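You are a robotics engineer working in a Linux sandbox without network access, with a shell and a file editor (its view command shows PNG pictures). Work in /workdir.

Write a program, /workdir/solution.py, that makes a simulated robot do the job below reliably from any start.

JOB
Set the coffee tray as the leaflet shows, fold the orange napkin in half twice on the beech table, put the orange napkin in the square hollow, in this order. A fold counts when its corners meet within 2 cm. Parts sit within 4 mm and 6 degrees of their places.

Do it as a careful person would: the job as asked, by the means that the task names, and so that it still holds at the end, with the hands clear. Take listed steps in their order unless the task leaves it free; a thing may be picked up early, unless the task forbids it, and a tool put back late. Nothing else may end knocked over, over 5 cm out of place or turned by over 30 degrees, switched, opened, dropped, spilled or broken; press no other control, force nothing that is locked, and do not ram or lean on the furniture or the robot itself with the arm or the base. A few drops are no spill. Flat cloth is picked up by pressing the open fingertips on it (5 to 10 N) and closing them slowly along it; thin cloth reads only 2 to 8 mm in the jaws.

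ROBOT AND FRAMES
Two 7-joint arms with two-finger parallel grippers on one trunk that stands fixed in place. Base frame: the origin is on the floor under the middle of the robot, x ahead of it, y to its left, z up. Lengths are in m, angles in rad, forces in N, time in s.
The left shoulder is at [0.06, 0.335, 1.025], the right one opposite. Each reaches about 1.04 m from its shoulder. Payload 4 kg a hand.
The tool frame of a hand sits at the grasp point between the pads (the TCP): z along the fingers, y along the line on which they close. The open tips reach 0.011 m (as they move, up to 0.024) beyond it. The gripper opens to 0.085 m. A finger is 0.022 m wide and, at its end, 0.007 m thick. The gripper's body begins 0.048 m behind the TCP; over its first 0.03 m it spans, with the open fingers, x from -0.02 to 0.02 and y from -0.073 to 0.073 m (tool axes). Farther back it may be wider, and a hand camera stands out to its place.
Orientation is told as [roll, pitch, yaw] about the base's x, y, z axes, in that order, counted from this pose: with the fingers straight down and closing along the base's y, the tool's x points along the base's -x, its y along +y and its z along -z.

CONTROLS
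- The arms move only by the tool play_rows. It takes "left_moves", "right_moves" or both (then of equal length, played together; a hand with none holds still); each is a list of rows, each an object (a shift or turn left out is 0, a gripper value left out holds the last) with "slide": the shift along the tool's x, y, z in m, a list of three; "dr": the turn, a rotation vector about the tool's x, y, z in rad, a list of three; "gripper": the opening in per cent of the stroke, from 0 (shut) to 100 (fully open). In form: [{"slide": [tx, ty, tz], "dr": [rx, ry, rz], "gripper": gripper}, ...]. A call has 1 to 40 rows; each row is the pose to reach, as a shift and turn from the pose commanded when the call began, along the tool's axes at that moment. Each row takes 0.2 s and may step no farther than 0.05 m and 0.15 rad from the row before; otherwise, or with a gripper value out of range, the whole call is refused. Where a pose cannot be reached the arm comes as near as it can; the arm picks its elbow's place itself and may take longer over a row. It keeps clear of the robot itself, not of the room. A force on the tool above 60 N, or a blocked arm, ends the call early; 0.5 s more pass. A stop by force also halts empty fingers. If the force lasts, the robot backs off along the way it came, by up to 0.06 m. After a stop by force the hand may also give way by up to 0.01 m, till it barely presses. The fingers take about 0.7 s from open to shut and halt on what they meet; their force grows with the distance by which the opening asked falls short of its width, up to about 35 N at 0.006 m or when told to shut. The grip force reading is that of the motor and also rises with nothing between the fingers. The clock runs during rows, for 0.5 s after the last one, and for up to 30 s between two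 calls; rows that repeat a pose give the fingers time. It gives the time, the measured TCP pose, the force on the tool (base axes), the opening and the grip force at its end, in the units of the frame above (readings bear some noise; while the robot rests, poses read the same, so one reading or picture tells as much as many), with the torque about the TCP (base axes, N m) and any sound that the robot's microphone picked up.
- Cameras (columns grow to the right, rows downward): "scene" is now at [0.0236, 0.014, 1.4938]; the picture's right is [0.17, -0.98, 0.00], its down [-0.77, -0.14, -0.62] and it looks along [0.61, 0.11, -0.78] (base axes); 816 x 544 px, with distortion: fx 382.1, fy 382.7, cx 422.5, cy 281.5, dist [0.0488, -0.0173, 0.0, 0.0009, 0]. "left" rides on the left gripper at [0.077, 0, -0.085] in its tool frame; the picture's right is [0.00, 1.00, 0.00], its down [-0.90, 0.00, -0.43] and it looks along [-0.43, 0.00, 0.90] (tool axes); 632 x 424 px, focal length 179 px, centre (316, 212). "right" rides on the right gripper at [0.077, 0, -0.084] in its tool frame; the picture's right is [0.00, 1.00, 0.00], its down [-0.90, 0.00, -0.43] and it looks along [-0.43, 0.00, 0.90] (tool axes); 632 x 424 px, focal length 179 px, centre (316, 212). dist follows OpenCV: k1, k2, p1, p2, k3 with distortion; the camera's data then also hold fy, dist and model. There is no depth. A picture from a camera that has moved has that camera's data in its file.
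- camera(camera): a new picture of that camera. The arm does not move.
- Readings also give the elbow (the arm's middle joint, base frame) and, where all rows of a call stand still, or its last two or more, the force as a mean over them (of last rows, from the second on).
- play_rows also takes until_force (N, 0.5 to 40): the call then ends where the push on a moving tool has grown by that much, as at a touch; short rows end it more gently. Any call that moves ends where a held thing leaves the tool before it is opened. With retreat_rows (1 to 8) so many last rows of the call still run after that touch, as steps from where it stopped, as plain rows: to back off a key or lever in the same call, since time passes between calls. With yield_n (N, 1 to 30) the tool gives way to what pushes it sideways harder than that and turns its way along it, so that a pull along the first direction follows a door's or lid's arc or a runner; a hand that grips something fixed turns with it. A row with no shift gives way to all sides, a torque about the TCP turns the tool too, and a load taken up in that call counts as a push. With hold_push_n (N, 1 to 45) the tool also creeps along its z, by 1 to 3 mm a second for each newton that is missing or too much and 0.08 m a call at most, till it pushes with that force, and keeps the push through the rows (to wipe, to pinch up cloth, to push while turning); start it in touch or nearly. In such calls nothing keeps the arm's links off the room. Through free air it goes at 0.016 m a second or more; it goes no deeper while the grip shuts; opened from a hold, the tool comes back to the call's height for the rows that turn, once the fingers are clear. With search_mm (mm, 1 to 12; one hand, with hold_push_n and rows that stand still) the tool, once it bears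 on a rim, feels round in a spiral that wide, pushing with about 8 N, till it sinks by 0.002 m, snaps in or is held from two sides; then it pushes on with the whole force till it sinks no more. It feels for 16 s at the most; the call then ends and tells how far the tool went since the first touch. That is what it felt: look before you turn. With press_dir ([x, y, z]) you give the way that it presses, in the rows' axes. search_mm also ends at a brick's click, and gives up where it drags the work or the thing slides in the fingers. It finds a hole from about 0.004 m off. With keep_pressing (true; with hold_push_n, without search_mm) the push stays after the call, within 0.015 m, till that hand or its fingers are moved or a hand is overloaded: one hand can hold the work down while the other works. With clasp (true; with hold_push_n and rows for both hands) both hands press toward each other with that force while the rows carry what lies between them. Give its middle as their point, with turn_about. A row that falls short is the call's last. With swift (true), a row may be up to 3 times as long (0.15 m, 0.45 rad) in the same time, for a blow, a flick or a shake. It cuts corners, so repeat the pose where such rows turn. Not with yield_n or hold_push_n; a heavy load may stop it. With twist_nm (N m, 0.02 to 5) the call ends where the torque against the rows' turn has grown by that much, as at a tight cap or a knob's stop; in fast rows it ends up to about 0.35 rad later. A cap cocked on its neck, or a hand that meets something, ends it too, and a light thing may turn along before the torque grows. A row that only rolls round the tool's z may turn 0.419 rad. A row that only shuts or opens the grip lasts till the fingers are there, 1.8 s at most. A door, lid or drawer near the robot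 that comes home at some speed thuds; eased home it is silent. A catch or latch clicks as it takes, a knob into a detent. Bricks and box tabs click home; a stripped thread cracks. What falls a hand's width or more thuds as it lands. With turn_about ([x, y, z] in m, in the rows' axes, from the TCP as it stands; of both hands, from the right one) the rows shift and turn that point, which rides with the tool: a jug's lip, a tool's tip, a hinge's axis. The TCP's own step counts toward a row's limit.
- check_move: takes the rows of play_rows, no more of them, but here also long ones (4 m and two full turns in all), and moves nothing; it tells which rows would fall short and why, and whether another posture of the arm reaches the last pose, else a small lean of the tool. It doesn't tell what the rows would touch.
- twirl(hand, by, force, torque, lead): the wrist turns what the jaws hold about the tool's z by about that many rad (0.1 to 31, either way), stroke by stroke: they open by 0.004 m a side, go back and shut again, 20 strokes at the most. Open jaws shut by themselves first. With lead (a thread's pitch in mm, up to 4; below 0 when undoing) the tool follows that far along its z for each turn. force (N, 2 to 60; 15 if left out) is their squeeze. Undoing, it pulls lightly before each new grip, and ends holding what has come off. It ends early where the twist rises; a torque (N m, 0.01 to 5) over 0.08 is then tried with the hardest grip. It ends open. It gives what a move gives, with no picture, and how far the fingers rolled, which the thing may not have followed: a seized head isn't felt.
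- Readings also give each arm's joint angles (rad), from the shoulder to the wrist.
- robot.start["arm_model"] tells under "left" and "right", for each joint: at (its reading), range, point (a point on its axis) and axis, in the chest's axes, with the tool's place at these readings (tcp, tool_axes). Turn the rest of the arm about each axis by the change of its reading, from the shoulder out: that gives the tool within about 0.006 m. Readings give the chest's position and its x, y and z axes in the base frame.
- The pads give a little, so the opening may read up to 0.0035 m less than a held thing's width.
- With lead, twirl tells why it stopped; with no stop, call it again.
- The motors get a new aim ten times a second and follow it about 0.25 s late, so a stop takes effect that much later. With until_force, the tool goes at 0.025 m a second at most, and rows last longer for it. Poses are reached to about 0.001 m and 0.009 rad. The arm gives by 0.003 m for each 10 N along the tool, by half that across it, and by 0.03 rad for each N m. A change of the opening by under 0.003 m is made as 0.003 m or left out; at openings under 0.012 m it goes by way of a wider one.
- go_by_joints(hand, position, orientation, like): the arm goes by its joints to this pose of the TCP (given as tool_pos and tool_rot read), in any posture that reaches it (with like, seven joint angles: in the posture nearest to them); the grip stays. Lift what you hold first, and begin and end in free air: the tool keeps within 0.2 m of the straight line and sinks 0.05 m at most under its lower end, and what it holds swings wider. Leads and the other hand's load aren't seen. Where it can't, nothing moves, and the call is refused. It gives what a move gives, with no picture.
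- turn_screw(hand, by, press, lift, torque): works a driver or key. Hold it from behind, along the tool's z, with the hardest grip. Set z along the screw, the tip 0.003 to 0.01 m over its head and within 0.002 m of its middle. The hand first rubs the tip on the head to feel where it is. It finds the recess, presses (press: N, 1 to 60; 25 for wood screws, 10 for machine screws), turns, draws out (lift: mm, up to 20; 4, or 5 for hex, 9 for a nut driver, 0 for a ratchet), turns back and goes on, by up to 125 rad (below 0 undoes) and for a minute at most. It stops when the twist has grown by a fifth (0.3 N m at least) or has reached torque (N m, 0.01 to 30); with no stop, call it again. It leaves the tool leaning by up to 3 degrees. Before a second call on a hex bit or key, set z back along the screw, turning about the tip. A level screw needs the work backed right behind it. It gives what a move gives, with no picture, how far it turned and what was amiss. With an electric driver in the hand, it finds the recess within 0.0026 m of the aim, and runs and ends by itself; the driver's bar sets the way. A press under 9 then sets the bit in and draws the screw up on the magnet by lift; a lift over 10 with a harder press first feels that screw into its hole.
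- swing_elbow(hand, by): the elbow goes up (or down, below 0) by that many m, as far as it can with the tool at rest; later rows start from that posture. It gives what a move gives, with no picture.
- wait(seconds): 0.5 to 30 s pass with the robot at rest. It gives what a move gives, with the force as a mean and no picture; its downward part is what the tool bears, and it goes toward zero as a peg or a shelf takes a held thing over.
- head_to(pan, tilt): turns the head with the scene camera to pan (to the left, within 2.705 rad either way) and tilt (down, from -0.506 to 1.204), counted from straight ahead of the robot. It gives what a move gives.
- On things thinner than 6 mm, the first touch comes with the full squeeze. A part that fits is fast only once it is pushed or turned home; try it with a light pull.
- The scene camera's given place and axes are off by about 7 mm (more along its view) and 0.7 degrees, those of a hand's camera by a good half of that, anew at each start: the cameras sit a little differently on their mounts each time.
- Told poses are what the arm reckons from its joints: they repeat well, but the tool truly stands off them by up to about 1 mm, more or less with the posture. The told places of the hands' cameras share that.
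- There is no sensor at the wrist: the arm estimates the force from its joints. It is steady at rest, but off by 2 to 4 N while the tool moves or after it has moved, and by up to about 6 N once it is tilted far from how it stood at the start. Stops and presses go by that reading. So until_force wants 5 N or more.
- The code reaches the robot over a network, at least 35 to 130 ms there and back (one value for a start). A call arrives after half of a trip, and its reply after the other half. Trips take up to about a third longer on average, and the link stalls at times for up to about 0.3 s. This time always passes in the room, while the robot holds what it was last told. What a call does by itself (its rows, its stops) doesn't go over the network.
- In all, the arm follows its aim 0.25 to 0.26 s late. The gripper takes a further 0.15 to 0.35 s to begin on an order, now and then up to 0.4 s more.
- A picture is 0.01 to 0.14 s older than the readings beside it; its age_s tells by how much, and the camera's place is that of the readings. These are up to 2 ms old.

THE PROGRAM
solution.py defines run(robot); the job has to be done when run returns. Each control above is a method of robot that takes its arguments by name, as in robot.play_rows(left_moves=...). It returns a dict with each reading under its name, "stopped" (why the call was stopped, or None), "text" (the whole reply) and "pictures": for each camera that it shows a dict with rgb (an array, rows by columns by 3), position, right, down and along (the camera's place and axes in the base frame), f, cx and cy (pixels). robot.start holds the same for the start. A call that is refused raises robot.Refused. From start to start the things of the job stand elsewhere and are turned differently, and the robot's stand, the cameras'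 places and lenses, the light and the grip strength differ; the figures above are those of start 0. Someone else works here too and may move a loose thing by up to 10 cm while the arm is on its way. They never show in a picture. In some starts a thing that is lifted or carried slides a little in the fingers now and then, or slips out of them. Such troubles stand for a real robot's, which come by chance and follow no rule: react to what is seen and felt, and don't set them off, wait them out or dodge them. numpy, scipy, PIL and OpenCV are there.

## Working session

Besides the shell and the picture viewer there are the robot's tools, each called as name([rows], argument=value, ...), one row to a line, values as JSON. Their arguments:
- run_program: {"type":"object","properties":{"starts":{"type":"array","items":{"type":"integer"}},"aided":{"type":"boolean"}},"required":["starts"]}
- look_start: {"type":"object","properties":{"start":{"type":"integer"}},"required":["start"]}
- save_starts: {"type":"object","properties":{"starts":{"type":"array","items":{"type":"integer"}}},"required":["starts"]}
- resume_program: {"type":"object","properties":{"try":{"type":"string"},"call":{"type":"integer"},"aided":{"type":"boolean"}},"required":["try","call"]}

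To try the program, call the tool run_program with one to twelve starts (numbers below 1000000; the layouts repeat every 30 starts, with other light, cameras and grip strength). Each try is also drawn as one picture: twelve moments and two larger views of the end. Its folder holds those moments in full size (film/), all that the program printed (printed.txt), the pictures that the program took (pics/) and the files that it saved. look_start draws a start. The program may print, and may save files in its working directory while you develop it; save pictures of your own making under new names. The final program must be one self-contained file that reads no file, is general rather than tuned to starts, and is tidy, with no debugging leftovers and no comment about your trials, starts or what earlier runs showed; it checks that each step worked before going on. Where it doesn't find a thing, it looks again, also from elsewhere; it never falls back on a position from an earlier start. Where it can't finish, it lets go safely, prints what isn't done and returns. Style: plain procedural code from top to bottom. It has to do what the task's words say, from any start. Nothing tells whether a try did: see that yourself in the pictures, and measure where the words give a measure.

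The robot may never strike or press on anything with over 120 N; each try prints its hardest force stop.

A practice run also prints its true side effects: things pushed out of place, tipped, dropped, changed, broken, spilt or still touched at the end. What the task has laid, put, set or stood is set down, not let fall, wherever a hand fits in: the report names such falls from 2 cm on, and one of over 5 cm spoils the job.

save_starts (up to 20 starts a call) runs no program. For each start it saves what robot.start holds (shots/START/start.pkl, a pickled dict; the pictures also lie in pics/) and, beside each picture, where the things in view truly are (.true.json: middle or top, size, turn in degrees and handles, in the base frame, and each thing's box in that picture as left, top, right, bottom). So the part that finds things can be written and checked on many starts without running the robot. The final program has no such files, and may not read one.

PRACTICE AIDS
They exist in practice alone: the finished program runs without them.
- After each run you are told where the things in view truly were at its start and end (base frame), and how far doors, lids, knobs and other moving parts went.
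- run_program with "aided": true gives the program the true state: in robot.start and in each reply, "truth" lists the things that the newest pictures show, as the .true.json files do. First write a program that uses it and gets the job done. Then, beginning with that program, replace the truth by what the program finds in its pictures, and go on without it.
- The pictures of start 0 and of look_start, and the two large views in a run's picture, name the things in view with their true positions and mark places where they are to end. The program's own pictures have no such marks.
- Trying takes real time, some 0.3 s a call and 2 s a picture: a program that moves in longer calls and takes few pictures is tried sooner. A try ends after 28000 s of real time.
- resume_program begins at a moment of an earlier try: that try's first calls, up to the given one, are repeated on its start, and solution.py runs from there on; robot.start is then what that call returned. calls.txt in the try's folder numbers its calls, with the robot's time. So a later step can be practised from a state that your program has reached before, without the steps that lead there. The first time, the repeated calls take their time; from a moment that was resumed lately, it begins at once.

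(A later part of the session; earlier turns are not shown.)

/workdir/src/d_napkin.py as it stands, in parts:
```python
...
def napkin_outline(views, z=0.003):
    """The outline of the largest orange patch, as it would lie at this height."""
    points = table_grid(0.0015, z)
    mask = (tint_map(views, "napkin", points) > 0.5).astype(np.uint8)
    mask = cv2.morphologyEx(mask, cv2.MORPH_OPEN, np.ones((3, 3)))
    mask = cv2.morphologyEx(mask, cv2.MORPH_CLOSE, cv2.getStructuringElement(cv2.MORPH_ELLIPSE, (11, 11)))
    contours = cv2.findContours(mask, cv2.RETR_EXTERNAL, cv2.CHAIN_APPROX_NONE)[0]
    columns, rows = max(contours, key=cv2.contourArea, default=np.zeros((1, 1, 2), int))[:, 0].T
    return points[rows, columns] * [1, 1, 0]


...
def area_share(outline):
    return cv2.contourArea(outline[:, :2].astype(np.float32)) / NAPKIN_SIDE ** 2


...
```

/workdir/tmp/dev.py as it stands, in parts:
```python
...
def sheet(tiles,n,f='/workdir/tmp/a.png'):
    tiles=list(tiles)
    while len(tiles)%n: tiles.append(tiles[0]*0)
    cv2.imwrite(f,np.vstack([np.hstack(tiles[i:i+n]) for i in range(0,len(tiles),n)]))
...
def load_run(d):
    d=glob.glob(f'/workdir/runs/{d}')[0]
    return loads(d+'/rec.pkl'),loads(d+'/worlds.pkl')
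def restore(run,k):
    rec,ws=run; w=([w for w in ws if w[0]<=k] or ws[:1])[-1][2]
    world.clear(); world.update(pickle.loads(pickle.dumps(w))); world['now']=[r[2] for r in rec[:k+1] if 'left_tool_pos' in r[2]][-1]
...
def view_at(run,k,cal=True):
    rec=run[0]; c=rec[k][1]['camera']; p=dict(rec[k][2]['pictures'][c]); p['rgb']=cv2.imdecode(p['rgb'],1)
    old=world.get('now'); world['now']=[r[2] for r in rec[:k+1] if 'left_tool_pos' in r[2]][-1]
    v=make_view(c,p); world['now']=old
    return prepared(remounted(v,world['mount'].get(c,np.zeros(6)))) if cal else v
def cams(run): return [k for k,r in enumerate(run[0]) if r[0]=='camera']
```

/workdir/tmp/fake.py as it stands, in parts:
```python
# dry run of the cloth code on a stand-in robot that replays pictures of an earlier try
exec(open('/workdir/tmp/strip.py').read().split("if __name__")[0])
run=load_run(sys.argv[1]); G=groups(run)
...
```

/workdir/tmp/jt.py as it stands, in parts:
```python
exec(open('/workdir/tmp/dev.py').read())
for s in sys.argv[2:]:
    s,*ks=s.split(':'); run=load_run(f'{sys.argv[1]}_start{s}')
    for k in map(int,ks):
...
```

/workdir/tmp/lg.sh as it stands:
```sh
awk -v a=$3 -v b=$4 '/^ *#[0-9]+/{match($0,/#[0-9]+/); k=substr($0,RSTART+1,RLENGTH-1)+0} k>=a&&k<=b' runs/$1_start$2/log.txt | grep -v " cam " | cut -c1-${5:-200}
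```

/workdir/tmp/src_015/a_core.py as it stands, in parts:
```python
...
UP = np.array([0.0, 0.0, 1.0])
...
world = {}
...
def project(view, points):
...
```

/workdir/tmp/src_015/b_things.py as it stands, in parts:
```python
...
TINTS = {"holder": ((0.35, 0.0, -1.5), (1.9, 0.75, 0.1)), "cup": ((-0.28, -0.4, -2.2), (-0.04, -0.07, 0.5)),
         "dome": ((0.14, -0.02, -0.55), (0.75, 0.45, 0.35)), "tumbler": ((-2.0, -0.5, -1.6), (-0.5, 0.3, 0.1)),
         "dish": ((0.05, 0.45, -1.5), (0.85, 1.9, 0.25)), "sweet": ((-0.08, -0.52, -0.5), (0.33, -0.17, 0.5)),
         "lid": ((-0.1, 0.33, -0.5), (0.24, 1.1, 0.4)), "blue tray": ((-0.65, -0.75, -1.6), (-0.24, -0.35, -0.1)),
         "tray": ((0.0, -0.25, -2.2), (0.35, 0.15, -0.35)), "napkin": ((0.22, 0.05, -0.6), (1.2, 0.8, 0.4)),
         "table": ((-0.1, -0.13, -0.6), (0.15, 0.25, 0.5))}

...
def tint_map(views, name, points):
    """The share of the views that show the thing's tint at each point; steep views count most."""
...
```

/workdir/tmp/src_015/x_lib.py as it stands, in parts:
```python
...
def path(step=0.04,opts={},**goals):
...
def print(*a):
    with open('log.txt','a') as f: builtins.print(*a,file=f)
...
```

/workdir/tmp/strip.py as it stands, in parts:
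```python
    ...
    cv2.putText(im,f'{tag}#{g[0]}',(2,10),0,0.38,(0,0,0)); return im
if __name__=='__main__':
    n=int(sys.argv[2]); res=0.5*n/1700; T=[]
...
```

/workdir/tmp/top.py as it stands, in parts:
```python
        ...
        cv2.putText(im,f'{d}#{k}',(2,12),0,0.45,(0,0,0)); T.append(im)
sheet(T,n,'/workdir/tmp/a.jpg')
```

```bash
cd /workdir; cat > tmp/ov.py <<'E'
# raw pictures with the outline found in each
exec(open('/workdir/tmp/dev.py').read())
T=[]
for s in sys.argv[3:]:
    s,*ks=s.split(':'); run=load_run(f'{sys.argv[1]}_start{s}')
    for k in ks:
        k=min(cams(run),key=lambda j:abs(j-int(k))); restore(run,k); v=view_at(run,k); im=v['rgb'][...,::-1].copy()
        for p in project(v,napkin_outline([v],0.004)[::2]): cv2.circle(im,tuple(np.clip(p,-999,9999).round().astype(int).tolist()),0,(0,255,0))
        im=cv2.resize(im,(632,424)); cv2.putText(im,f"{s}#{k} {v['camera']}",(3,14),0,0.5,(255,255,255)); T.append(im)
sheet(T,int(sys.argv[2]),'/workdir/tmp/a.jpg')
E
python3 tmp/ov.py 025 3 14:134:136:151 13:162:164:179 && echo ok
```

```text
ok
```

View /workdir/tmp/a.jpg

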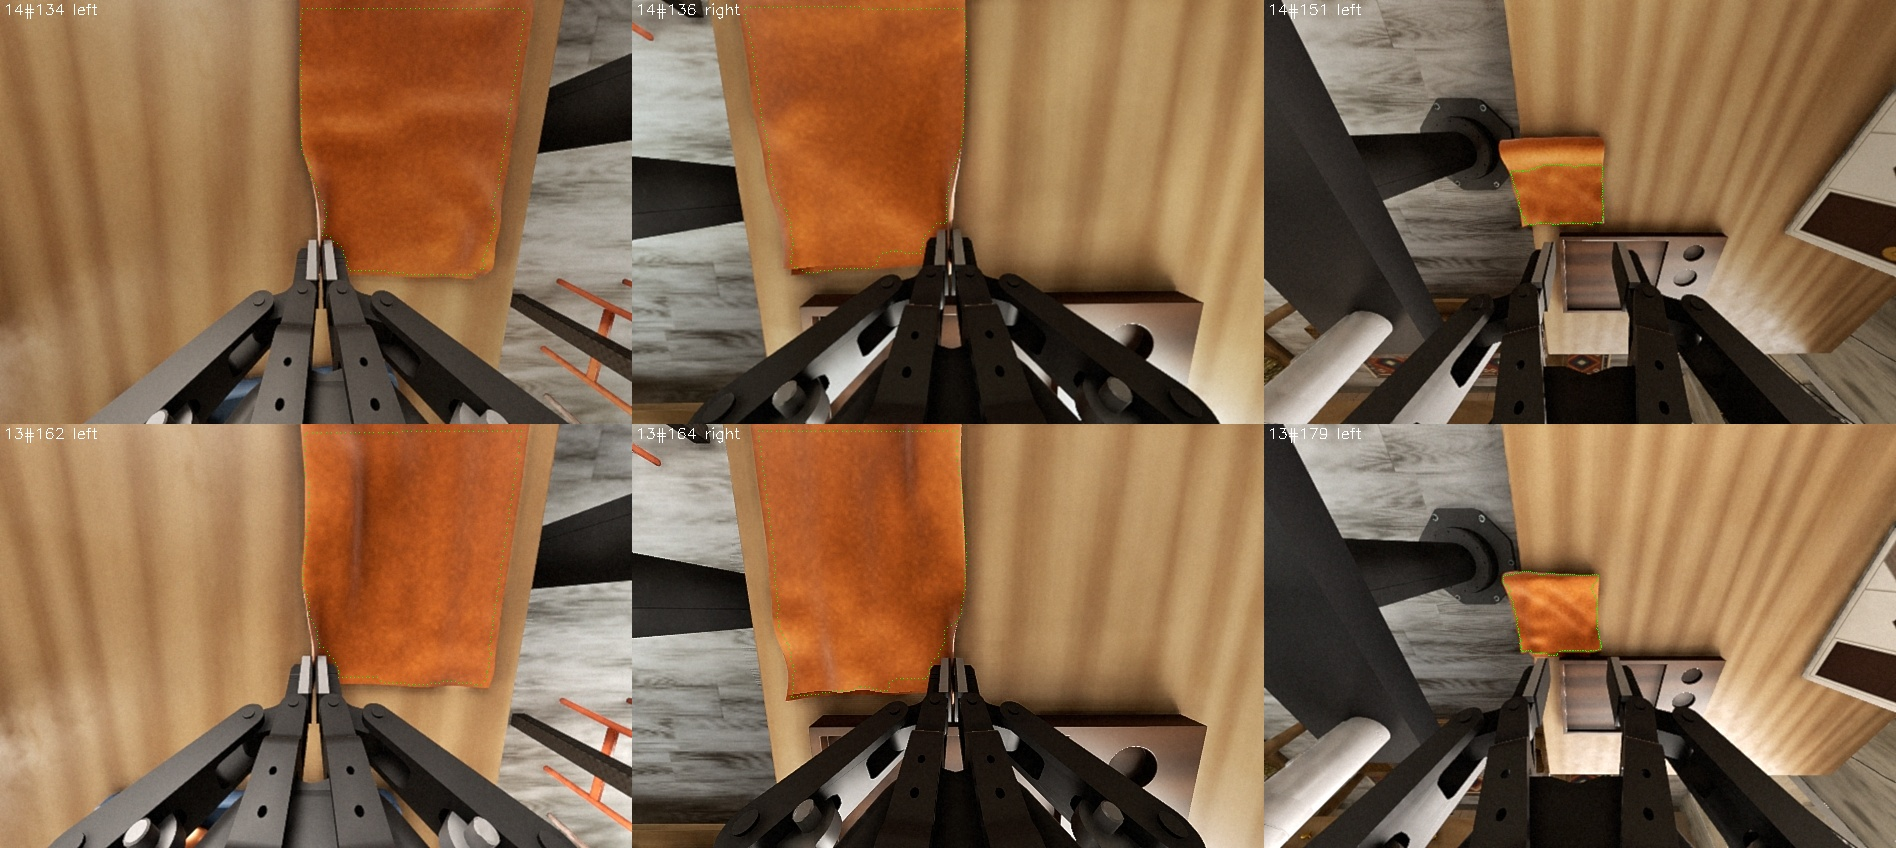

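```bash
cd /workdir; cat > tmp/t35.py <<'E'
exec(open('/workdir/tmp/dev.py').read())
run=load_run('025_start14'); restore(run,151); v=view_at(run,151)
print(world['table tint'])
for r in range(128,180,3): print(r, v['rgb'][r,290], (v['tint'][r,290]-world['table tint']['left']).round(2))
restore(run,134); v=view_at(run,134)
for c in range(508,540,2): print(c, v['rgb'][60,c], (v['tint'][60,c]-world['table tint']['left']).round(2))
E
python3 tmp/t35.py; sed -n 110,200p src/b_things.py
```

```text
{'left': array([0.2667, 0.4065, 5.1327], dtype=float32), 'right': array([0.1942, 0.365 , 5.2437], dtype=float32)}
128 [96 63 35] [ 0.1   0.09 -0.48]
131 [84 54 29] [ 0.1   0.11 -0.62]
134 [61 38 17] [ 0.17  0.21 -0.86]
137 [128  70  41] [ 0.32  0.14 -0.32]
140 [130  52  13] [ 0.53  0.55 -0.18]
143 [139  59  15] [ 0.54  0.69 -0.14]
146 [156  70  19] [ 0.46  0.64 -0.02]
149 [193 107  42] [0.29 0.44 0.16]
152 [203 129  52] [0.17 0.4  0.23]
155 [213 147  69] [0.08 0.28 0.28]
158 [224 163  87] [0.05 0.19 0.3 ]
161 [216 152  76] [0.08 0.25 0.27]
164 [196 114  45] [0.24 0.4  0.19]
167 [186  98  35] [0.33 0.48 0.13]
170 [179  89  29] [0.36 0.55 0.11]
173 [189 101  35] [0.32 0.51 0.15]
176 [195 110  42] [0.27 0.46 0.17]
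179 [198 119  45] [0.23 0.44 0.2 ]
508 [147  71  32] [ 0.4   0.25 -0.07]
510 [153  73  34] [ 0.41  0.25 -0.06]
512 [154  77  34] [ 0.39  0.28 -0.05]
514 [154  77  36] [ 0.38  0.26 -0.05]
516 [156  80  40] [ 0.38  0.24 -0.04]
518 [154  74  35] [ 0.39  0.26 -0.05]
520 [154  77  34] [ 0.38  0.28 -0.05]
522 [147  76  33] [ 0.35  0.26 -0.08]
524 [141  83  45] [ 0.22  0.14 -0.13]
526 [130  93  55] [ 0.07  0.07 -0.2 ]
528 [128  89  56] [ 0.07  0.04 -0.23]
530 [128  89  54] [ 0.08  0.05 -0.22]
532 [125  88  52] [ 0.06  0.07 -0.23]
534 [133  94  59] [ 0.06  0.04 -0.19]
536 [135  96  59] [ 0.05  0.04 -0.17]
538 [136  98  57] [ 0.05  0.07 -0.16]
    origin = middle - axes[:, 0] * TABLE_SIZE[0] / 2
    world["origin"], world["axes"] = world["origin"] + world["axes"] @ origin, world["axes"] @ axes
    for view in views:
        view["position"], view["axes"] = (view["position"] - origin) @ axes, axes.T @ view["axes"]


def find_table(view):
    """Look for the table from the head; it is brighter and yellower than the room."""
    points = grid(np.arange(-0.6, 1.7, 0.01), np.arange(-1.7, 1.7, 0.01), [0.0])[:, :, 0]
    tint = sample(view["tint"] - np.percentile(view["tint"], 25, (0, 1)), project(view, points))
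    beech = np.clip(tint[..., 1] / 0.15 - 0.4, 0, 1) * np.clip(tint[..., 2] / 0.2, 0, 1)
    facing = np.arctan2(view["axes"][1, 2], view["axes"][0, 2])
    table, score = best_rectangle(beech, points, TABLE_SIZE, facing + np.radians(np.arange(-45, 46)))
    world["score"] = score
    if score > 0.2:
        set_frame(table)
    return score > 0.2


def settle_table(views):
    points = grid(np.arange(-0.1, 0.5, 0.004), np.arange(-0.7, 0.7, 0.004), [0.0])[:, :, 0]
    near = np.linalg.norm(points - [TABLE_SIZE[0] / 2, 0, 0], axis=-1) < 0.1
    angles = np.radians(np.arange(-5, 5.1, 0.5))
    set_frame(best_rectangle(tint_map(views, "table", points), points, TABLE_SIZE, angles, near)[0], views)


def table_tint(views):
    tints = []
    for view in views:
        points = table_grid(0.01, 0.0)[6:, 4:-4].reshape(-1, 3)
        pixels = project(view, points[np.argsort(np.linalg.norm(points - view["position"], axis=1))[:2500]])
        tint = sample(view["tint"], pixels[sample(view["free"], pixels) > 0.99])
        if len(tint):
            tints.append(np.median(tint[tint[:, 2] > np.percentile(tint[:, 2], 90) - 0.3], 0))
    return np.median(tints, 0)


def tray_outline(eye):
    points, tangents = rectangle(TRAY_SIZE)
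    facing = (np.cross(tangents, UP) * (eye - points)).sum(1) > 0
    square = rectangle(SQUARE_SIZE)
    pieces = [(points + TRAY_TOP * UP * ~facing[:, None], tangents),
              (square[0] + at_height(SQUARE_MIDDLE, TRAY_TOP), square[1])]
    pieces += [([x, y, TRAY_TOP] + radius * ring(48), np.cross(UP, ring(48)))
               for name, (x, y, radius) in HOLLOWS.items() if name not in world["set"]]
    return [np.vstack(column) for column in zip(*pieces)]


def clearest(views, point):
    """The view that sees what is around a point most steeply, and least hidden by the hand."""
    around = point + 0.02 * UP + 0.03 * ring(12)
    return max(views, key=lambda view: unit(view["position"] - point)[2]
               * sample(view["free"], project(view, around)).mean())


def best_shift(view, outline, place, reach, step):
    """The place, shifted along the table, at which the outline lies best on edges, and its score."""
    span = np.arange(-reach, reach + step / 2, step)
    shifts = grid(span, span, [0.0]).reshape(-1, 3)
    points, tangents = outline((view["position"] - place[0]) @ place[1])
    scores = outline_score(view, placed(place, points) + shifts[:, None], tangents @ place[1].T)
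    return (place[0] + shifts[scores.argmax()], place[1]), scores.max()


def best_of(choices):
    """Of (choice, score) pairs, the one with the highest score."""
    return max(choices, key=lambda choice: choice[1], default=(None, -np.inf))


def find_tray(views, name):
    """Look for the coffee tray or the blue tray all over the table."""
    size = TRAY_SIZE if name == "tray" else BLUE_TRAY_SIZE
    points = table_grid(0.003, 0.012)
    place, score = best_rectangle(tint_map(views, name, points), points, size, np.radians(np.arange(-44, 45, 2)))
    if name == "tray" and score > 0.4:
        view = clearest(views, place[0])
        place, _ = best_of(best_shift(view, tray_outline, (place[0], turn(angle * UP) @ place[1]), 0.016, 0.002)
                           for angle in np.arange(-0.06, 0.061, 0.015))
        place, score = fit_outline([view], tray_outline, place, SLIDE_AND_SPIN)
    if score > 0.4:
        world[name] = place
    return score > 0.4


def find_heap(views):
    """Note the room that the crumpled napkin takes."""
    points = table_grid(0.006, 0.02)
    mask = cv2.morphologyEx((tint_map(views, "napkin", points) > 0.4).astype(np.uint8), cv2.MORPH_OPEN, np.ones((3, 3)))
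    count, labels, stats, _ = cv2.connectedComponentsWithStats(cv2.dilate(mask, np.ones((5, 5))))
    if count > 1:
        world["heap"] = points[labels == 1 + stats[1:, cv2.CC_STAT_AREA].argmax()] + 0.04 * UP
```

```bash
cd /workdir; python3 - <<'E'
s=open('src/b_things.py').read()
s=s.replace('''         "table": ((-0.1''','''         "sheen": ((0.02, 0.17, 0.1), (1.2, 1.0, 0.7)), "table": ((-0.1''')
s=s.replace('"napkin": ((0.22, 0.05, -0.6), (1.2, 0.8, 0.4))','"napkin": ((0.22, 0.05, -0.6), (1.2, 1.0, 0.4))')
open('src/b_things.py','w').write(s)
s=open('src/d_napkin.py').read()
s=s.replace('''(tint_map(views, "napkin", points) > 0.5).astype(np.uint8)''','''(np.maximum(*(tint_map(views, name, points) for name in ("napkin", "sheen"))) > 0.5).astype(np.uint8)''')
open('src/d_napkin.py','w').write(s)
E
cat > tmp/t36.py <<'E'
exec(open('/workdir/tmp/strip.py').read().split("if __name__")[0])
import os
R=[]; new=dict(TINTS)
for d in sorted(glob.glob(f'/workdir/runs/025_start*')+glob.glob(f'/workdir/runs/017_start*')):
    run=load_run(os.path.basename(d))
    for k in cams(run):
        if k<29: continue
        restore(run,max(k,40)); v=view_at(run,k)
        TINTS.update(new); o=napkin_outline([v]); TINTS['sheen']=TINTS['napkin']=((0.22, 0.05, -0.6), (1.2, 0.8, 0.4)); o0=napkin_outline([v])
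        e=cKDTree(o0).query(o)[0].max()
        if e>0.006:
            im=v['rgb'][...,::-1].copy()
            for oo,c in((o0,(255,0,0)),(o,(0,255,0))):
                for p in project(v,oo[::2]+0.003*UP): cv2.circle(im,tuple(np.clip(p,-999,9999).round().astype(int).tolist()),1,c)
            im=cv2.resize(im,(400,268)); cv2.putText(im,f"{d[14:]}#{k} {e*1000:.0f}",(3,14),0,0.5,(255,255,255)); R.append((abs(area_share(o)-area_share(o0)),im))
R.sort(key=lambda r:-r[0]); print(len(R)); sheet([r[1] for r in R[:16]],4,'/workdir/tmp/a.jpg')
E
time python3 tmp/t36.py
```

```text
414
real	2m20.401s
user	2m6.721s
sys	0m14.285s
```

View /workdir/tmp/a.jpg

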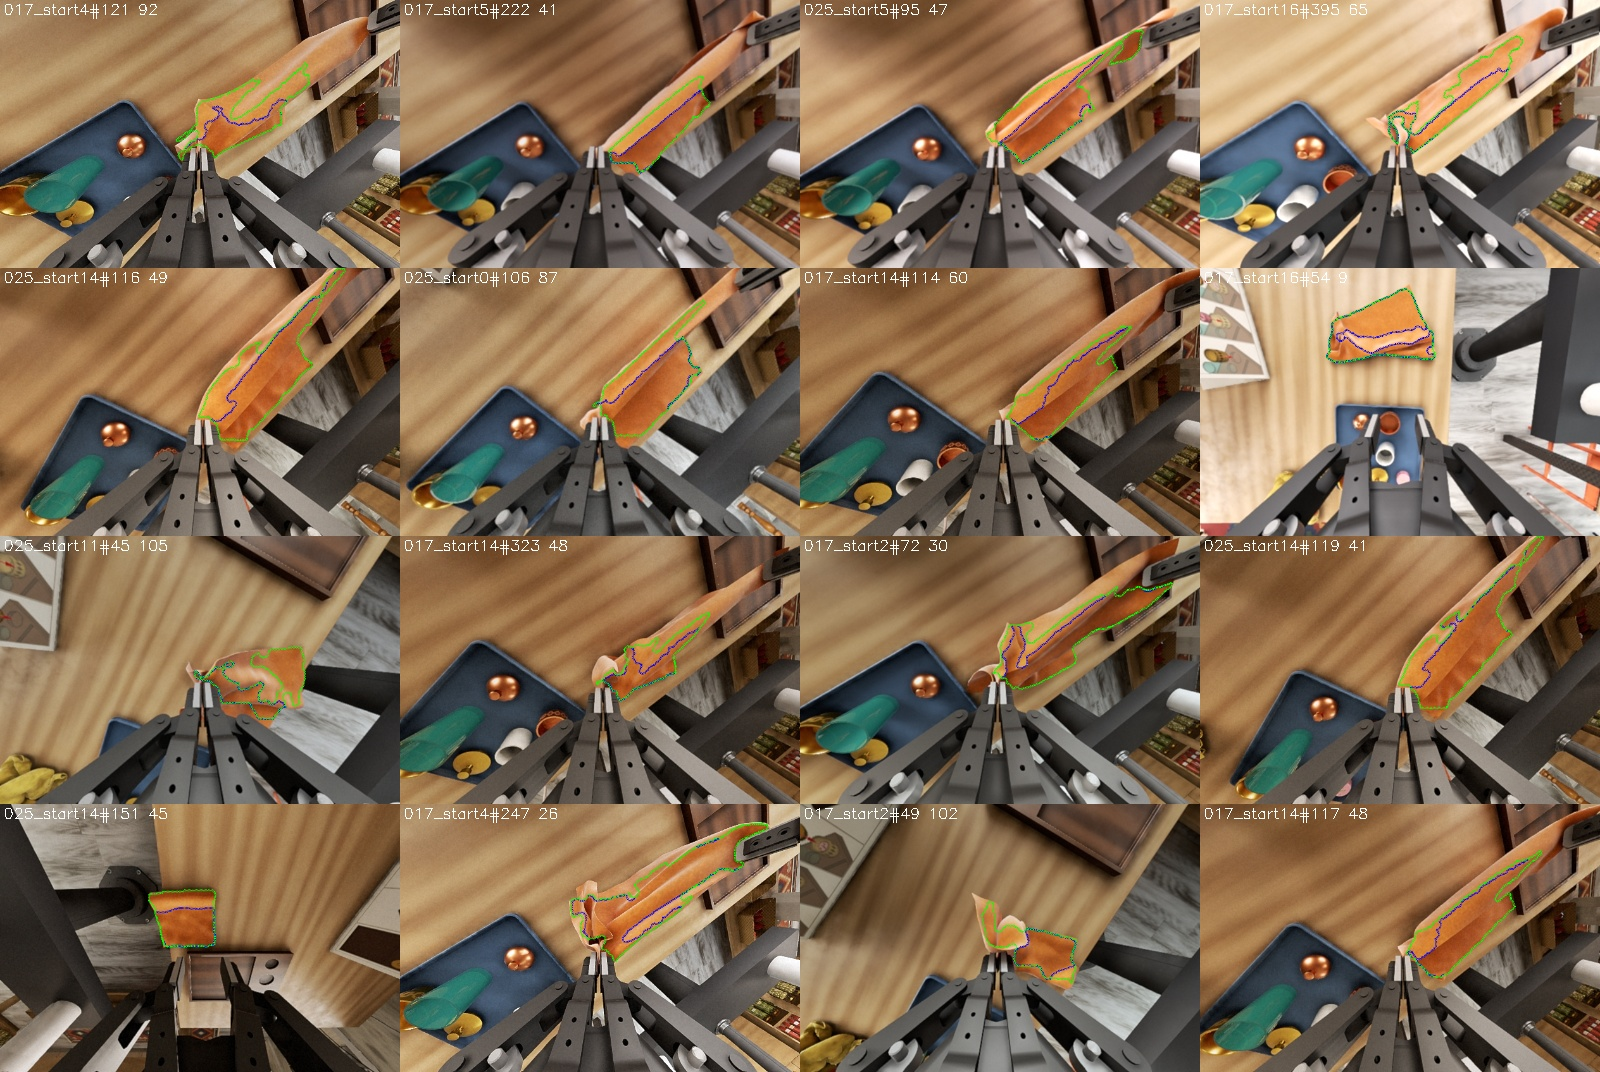

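```bash
cd /workdir; sh tmp/lg.sh 025 13 116 152 150 | grep -v "^ *[<>]" ; sh tmp/lg.sh 025 19 123 140 150 | grep -v "^ *[<>]"
```

```text
   #116 t192/1102  L3 [316.9, 120.0, 29.1] R(h-1.37 t0.40) F[-1, 1, 0] w40.3 R3 [58.6, 107.4, 30.2] R(h0.97 t0.40) F[-1, -1, -1] w40.0 
   #117 t201/1154  L8 [315.7, 114.6, 26.8] R(h-1.37 t0.41) F[-5, 0, 7] w3.2 MISS6 R8 [67.8, 112.0, 27.4] R(h0.97 t0.42) F[4, 0, 8] w8.4 MISS11 
      TRUE napkin [[30, -104, 1], [47, 101, 1], [335, 84, 10], [310, -117, 15]] 0.78 top 0.016 {}
   #118 t203/1170  L6 [316.6, 116.6, 40.4] R(h-1.37 t0.41) F[-2, 2, 0] w2.3 MISS5 R6 [62.2, 111.9, 35.7] R(h0.97 t0.40) F[1, 1, -2] w1.7 MISS11 
      TRUE napkin [[32, -100, 1], [54, 91, 1], [333, 84, 21], [310, -117, 15]] 0.77 top 0.029 {}
   #119 t204/1177  L2 [316.4, 117.4, 119.4] R(h-1.37 t0.40) F[-1, 1, -2] w2.3 R2 [62.0, 111.4, 115.5] R(h0.97 t0.40) F[1, 0, -1] w1.7 
      TRUE napkin [[46, -67, 1], [56, 112, 40], [331, 82, 100], [325, -69, 15]] 0.63 top 0.109 {}
   #120 t208/1208  L18 [49.3, 141.4, 345.0] R(h-0.55 t0.30) F[-1, 0, 1] w2.3 R18 [48.6, -123.9, 344.6] R(h2.59 t0.30) F[1, 1, 0] w1.7 
      TRUE napkin [[90, -161, 123], [67, -126, 268], [75, 123, 318], [118, 112, 117]] 0.21 top 0.333 {}
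    #121 t209/1214  L3 [50.0, 152.0, 345.2] R(h-0.55 t0.30) F[-1, -2, 1] w2.3 R3 [49.4, -135.5, 344.6] R(h2.60 t0.31) F[0, 2, 0] w1.7 
       TRUE napkin [[75, -162, 122], [66, -121, 267], [76, 134, 319], [113, 106, 117]] 0.16 top 0.333 {}
    #122 t210/1218  L1 [50.2, 152.7, 344.8] R(h-0.55 t0.30) F[-1, -2, 1] w2.3 R1 [49.7, -135.6, 344.1] R(h2.59 t0.30) F[0, 2, 0] w1.7 
       TRUE napkin [[79, -162, 122], [65, -121, 266], [77, 135, 318], [115, 108, 117]] 0.17 top 0.333 {}
   #123 t213/1236  L11 [-70.0, 147.5, 144.2] R(h-0.55 t0.30) F[0, 1, 1] w2.3 R11 [-69.9, -129.7, 144.3] R(h2.59 t0.30) F[1, 1, -1] w1.7 
      TRUE napkin [[-26, -161, -77], [-53, -128, 66], [-44, 130, 117], [-6, 109, -85]] 0.19 top 0.132 {}
   #124 t215/1252  L8 [200.4, 148.5, 145.6] R(h-0.55 t0.30) F[0, 2, 0] w2.3 R8 [199.9, -129.1, 144.8] R(h2.59 t0.30) F[0, 0, 1] w1.7 
      TRUE napkin [[89, -156, 3], [202, -129, 63], [227, 131, 119], [84, 134, 1]] 0.45 top 0.134 {}
   #127 t218/1273  L4 [260.2, 147.4, 35.8] R(h-0.55 t0.30) F[-1, 1, -1] w2.3 R4 [260.8, -127.3, 37.2] R(h2.59 t0.31) F[0, -1, -1] w2.0 
      TRUE napkin [[101, -159, 3], [241, -126, 1], [284, 138, 9], [87, 135, 1]] 0.64 top 0.035 {}
   #128 t219/1281  L2 [259.9, 147.8, 35.9] R(h-0.55 t0.30) F[-2, 1, -1] w40.3 R2 [260.7, -127.8, 36.5] R(h2.59 t0.31) F[-1, 0, -2] w40.0 
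      TRUE napkin [[101, -159, 2], [241, -125, 1], [277, 141, 1], [87, 135, 1]] 0.66 top 0.029 {}
   #129 t221/1287  L4 [259.6, 148.0, 95.5] R(h-0.55 t0.30) F[-1, 2, -1] w40.3 R4 [260.5, -127.8, 96.6] R(h2.59 t0.31) F[0, -1, 0] w39.7 
 #130 t224/1291  L11 [149.5, 207.0, 216.9] R(h-1.57 t0.35) F[-1, 1, 1] w40.3 R11 [149.8, -189.3, 216.4] R(h1.57 t0.35) F[1, 1, -1] w39.7 
   #135 t229/1302  L13 [99.4, 122.0, 98.4] R(h-0.72 t0.30) F[0, 0, 0] w36.5 R13 [114.2, -144.2, 99.5] R(h0.82 t0.30) F[0, -1, 0] w35.7 
   #136 t230/1306  L3 [101.7, 123.5, 29.7] R(h-0.72 t0.30) F[1, 1, 0] w36.5 R3 [113.4, -145.0, 28.9] R(h0.82 t0.30) F[1, -1, 0] w35.7 
   #137 t239/1355  L8 [103.4, 118.7, 25.6] R(h-0.72 t0.31) F[-1, -2, 7] w2.0 MISS7 R8 [116.7, -139.9, 26.0] R(h0.82 t0.31) F[-2, 7, 7] w2.9 MISS7 
      TRUE napkin [[108, -148, 13], [234, -125, 1], [272, 160, 1], [85, 129, 1]] 0.63 top 0.027 {}
   #138 t240/1365  L6 [102.6, 120.7, 39.2] R(h-0.71 t0.30) F[0, 1, 1] w1.7 MISS5 R6 [116.0, -142.8, 36.9] R(h0.82 t0.30) F[-1, 1, -1] w2.0 MISS8 
      TRUE napkin [[107, -152, 24], [232, -126, 1], [270, 161, 1], [89, 125, 4]] 0.63 top 0.029 {}
   #139 t241/1371  L2 [103.6, 121.6, 119.6] R(h-0.71 t0.30) F[0, 0, -1] w1.7 R2 [115.7, -142.8, 118.6] R(h0.82 t0.30) F[1, 2, -2] w2.0 
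      TRUE napkin [[107, -151, 106], [177, -140, 17], [232, 143, 1], [91, 125, 84]] 0.48 top 0.110 {}
   #140 t244/1391  L8 [50.9, 144.0, 345.3] R(h-0.74 t0.30) F[-1, 1, 1] w1.7 R8 [49.2, -126.0, 344.4] R(h0.75 t0.30) F[0, 0, 1] w2.0 
      TRUE napkin [[38, -133, 333], [70, -151, 85], [48, 125, 51], [30, 147, 314]] 0.12 top 0.335 {}
   #141 t246/1407  L11 [-70.7, 142.2, 145.0] R(h-0.74 t0.31) F[1, 2, 0] w1.7 R11 [-70.0, -124.1, 145.3] R(h0.74 t0.30) F[1, 1, 0] w2.0 
      TRUE napkin [[-81, -131, 134], [-36, -154, -114], [-67, 126, -149], [-91, 144, 114]] 0.13 top 0.136 {}
   #142 t249/1424  L8 [200.2, 142.9, 145.7] R(h-0.74 t0.30) F[-2, -1, 2] w1.7 R8 [199.8, -126.0, 144.9] R(h0.74 t0.30) F[0, 0, 0] w2.0 
      TRUE napkin [[189, -133, 134], [35, -167, 1], [-8, 121, 7], [180, 146, 115]] 0.68 top 0.135 {}
      TRUE napkin [[189, -133, 134], [38, -166, 1], [-3, 122, 6], [180, 146, 115]] 0.67 top 0.135 {}
   #145 t251/1439  L2 [261.1, 143.3, 144.9] R(h-0.74 t0.30) F[0, 0, 0] w1.7 R2 [260.1, -124.6, 145.8] R(h0.75 t0.32) F[0, 0, -2] w2.0 
      TRUE napkin [[250, -131, 134], [103, -165, 1], [64, 124, 6], [241, 146, 114]] 0.66 top 0.137 {}
   #148 t254/1455  L4 [317.1, 143.7, 37.4] R(h-0.75 t0.32) F[1, 1, 0] w1.7 R4 [316.4, -127.6, 38.5] R(h0.76 t0.40) F[0, 1, -2] w2.0 
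      TRUE napkin [[308, -133, 25], [102, -165, 1], [63, 124, 5], [300, 145, 5]] 0.85 top 0.032 {}
   #149 t255/1464  L2 [317.1, 144.0, 37.5] R(h-0.75 t0.32) F[0, 1, 0] w39.7 R2 [316.3, -127.6, 38.1] R(h0.76 t0.40) F[-1, 1, -1] w40.0 
      TRUE napkin [[309, -123, 22], [102, -165, 1], [63, 124, 6], [301, 146, 22]] 0.87 top 0.023 {}
   #150 t257/1469  L4 [317.5, 144.4, 96.9] R(h-0.75 t0.32) F[-1, 0, 0] w39.7 R4 [315.9, -127.6, 97.6] R(h0.76 t0.40) F[0, 0, -2] w40.0 
 #151 t260/1472  L10 [149.5, 207.0, 217.4] R(h-1.57 t0.35) F[0, 1, 0] w39.7 R10 [151.3, -190.1, 217.4] R(h1.58 t0.35) F[0, 0, 0] w40.0 
   #123 t222/1133  L3 [53.0, 113.0, 28.2] R(h-0.71 t0.30) F[-1, 1, -1] w35.7 R3 [67.2, -130.5, 29.7] R(h0.82 t0.30) F[2, -1, 2] w36.3 
      TRUE napkin [[248, 155, 2], [43, 118, 16], [55, -142, 1], [233, -131, 2]] 0.73 top 0.024 {}
   #124 t228/1167  L8 [56.4, 111.5, 26.3] R(h-0.72 t0.31) F[-1, -1, 7] w2.1 MISS4 R8 [70.1, -128.4, 27.9] R(h0.82 t0.31) F[2, -1, 7] w2.1 MISS4 
      TRUE napkin [[239, 160, 2], [43, 124, 16], [63, -136, 15], [226, -129, 2]] 0.66 top 0.027 {}
   #125 t231/1185  L6 [54.3, 111.4, 39.9] R(h-0.72 t0.30) F[-1, -3, 0] w2.1 MISS5 R6 [67.8, -128.0, 39.9] R(h0.82 t0.30) F[2, 0, 1] w2.1 MISS6 
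      TRUE napkin [[237, 160, 2], [41, 123, 30], [60, -136, 27], [225, -128, 2]] 0.65 top 0.030 {}
   #126 t233/1197  L2 [54.6, 111.1, 120.1] R(h-0.72 t0.30) F[1, -1, 0] w2.1 R2 [67.5, -128.5, 119.9] R(h0.82 t0.30) F[1, 0, 0] w2.1 
      TRUE napkin [[208, 163, 2], [41, 123, 110], [60, -136, 107], [193, -126, 3]] 0.55 top 0.110 {}
   #127 t235/1215  L8 [50.2, 126.5, 344.5] R(h-0.74 t0.30) F[0, 0, 0] w2.1 R8 [49.2, -117.3, 345.8] R(h0.75 t0.29) F[0, -1, 1] w1.7 
      TRUE napkin [[142, 102, 88], [36, 139, 336], [39, -123, 334], [85, -129, 63]] 0.15 top 0.336 {}
   #128 t239/1237  L11 [-70.3, 125.8, 146.2] R(h-0.75 t0.30) F[-2, 0, 0] w2.1 R11 [-70.0, -116.5, 146.1] R(h0.74 t0.30) F[1, -2, 1] w1.7 
      TRUE napkin [[9, 79, -114], [-85, 138, 138], [-80, -122, 134], [-41, -128, -137]] 0.14 top 0.138 {}
   #129 t242/1265  L8 [199.4, 126.4, 145.0] R(h-0.75 t0.30) F[0, -1, 1] w2.1 R8 [199.3, -117.0, 144.1] R(h0.75 t0.30) F[0, -1, 0] w2.1 
      TRUE napkin [[28, 57, 1], [185, 139, 137], [189, -122, 132], [18, -135, 1]] 0.58 top 0.137 {}
   #132 t244/1284  L1 [221.5, 126.2, 145.3] R(h-0.75 t0.30) F[0, 0, 0] w2.1 R1 [221.9, -118.9, 145.4] R(h0.74 t0.30) F[0, -1, 0] w2.1 
      TRUE napkin [[49, 55, 1], [207, 139, 137], [212, -125, 133], [42, -137, 1]] 0.59 top 0.137 {}
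   #135 t247/1304  L4 [281.6, 125.2, 36.9] R(h-0.75 t0.30) F[0, -1, 0] w2.1 R4 [280.5, -118.6, 37.2] R(h0.75 t0.33) F[1, -2, 1] w2.1 
      TRUE napkin [[49, 55, 1], [267, 138, 29], [271, -124, 25], [48, -141, 1]] 0.73 top 0.029 {}
   #136 t249/1314  L2 [281.6, 125.5, 36.7] R(h-0.75 t0.30) F[-1, -2, 0] w39.9 R2 [279.7, -120.0, 36.7] R(h0.75 t0.33) F[1, 0, 0] w39.7 
      TRUE napkin [[49, 55, 1], [276, 141, 26], [255, -122, 10], [48, -141, 1]] 0.74 top 0.026 {}
   #137 t250/1318  L4 [281.3, 124.7, 96.7] R(h-0.75 t0.30) F[0, 1, 0] w39.9 R4 [280.0, -119.5, 96.2] R(h0.75 t0.32) F[1, -2, 0] w39.7 
 #138 t254/1322  L10 [150.8, 202.4, 216.0] R(h-1.57 t0.35) F[-1, -2, -1] w39.9 R10 [148.8, -194.1, 215.8] R(h1.57 t0.35) F[1, -1, 0] w39.7 
```

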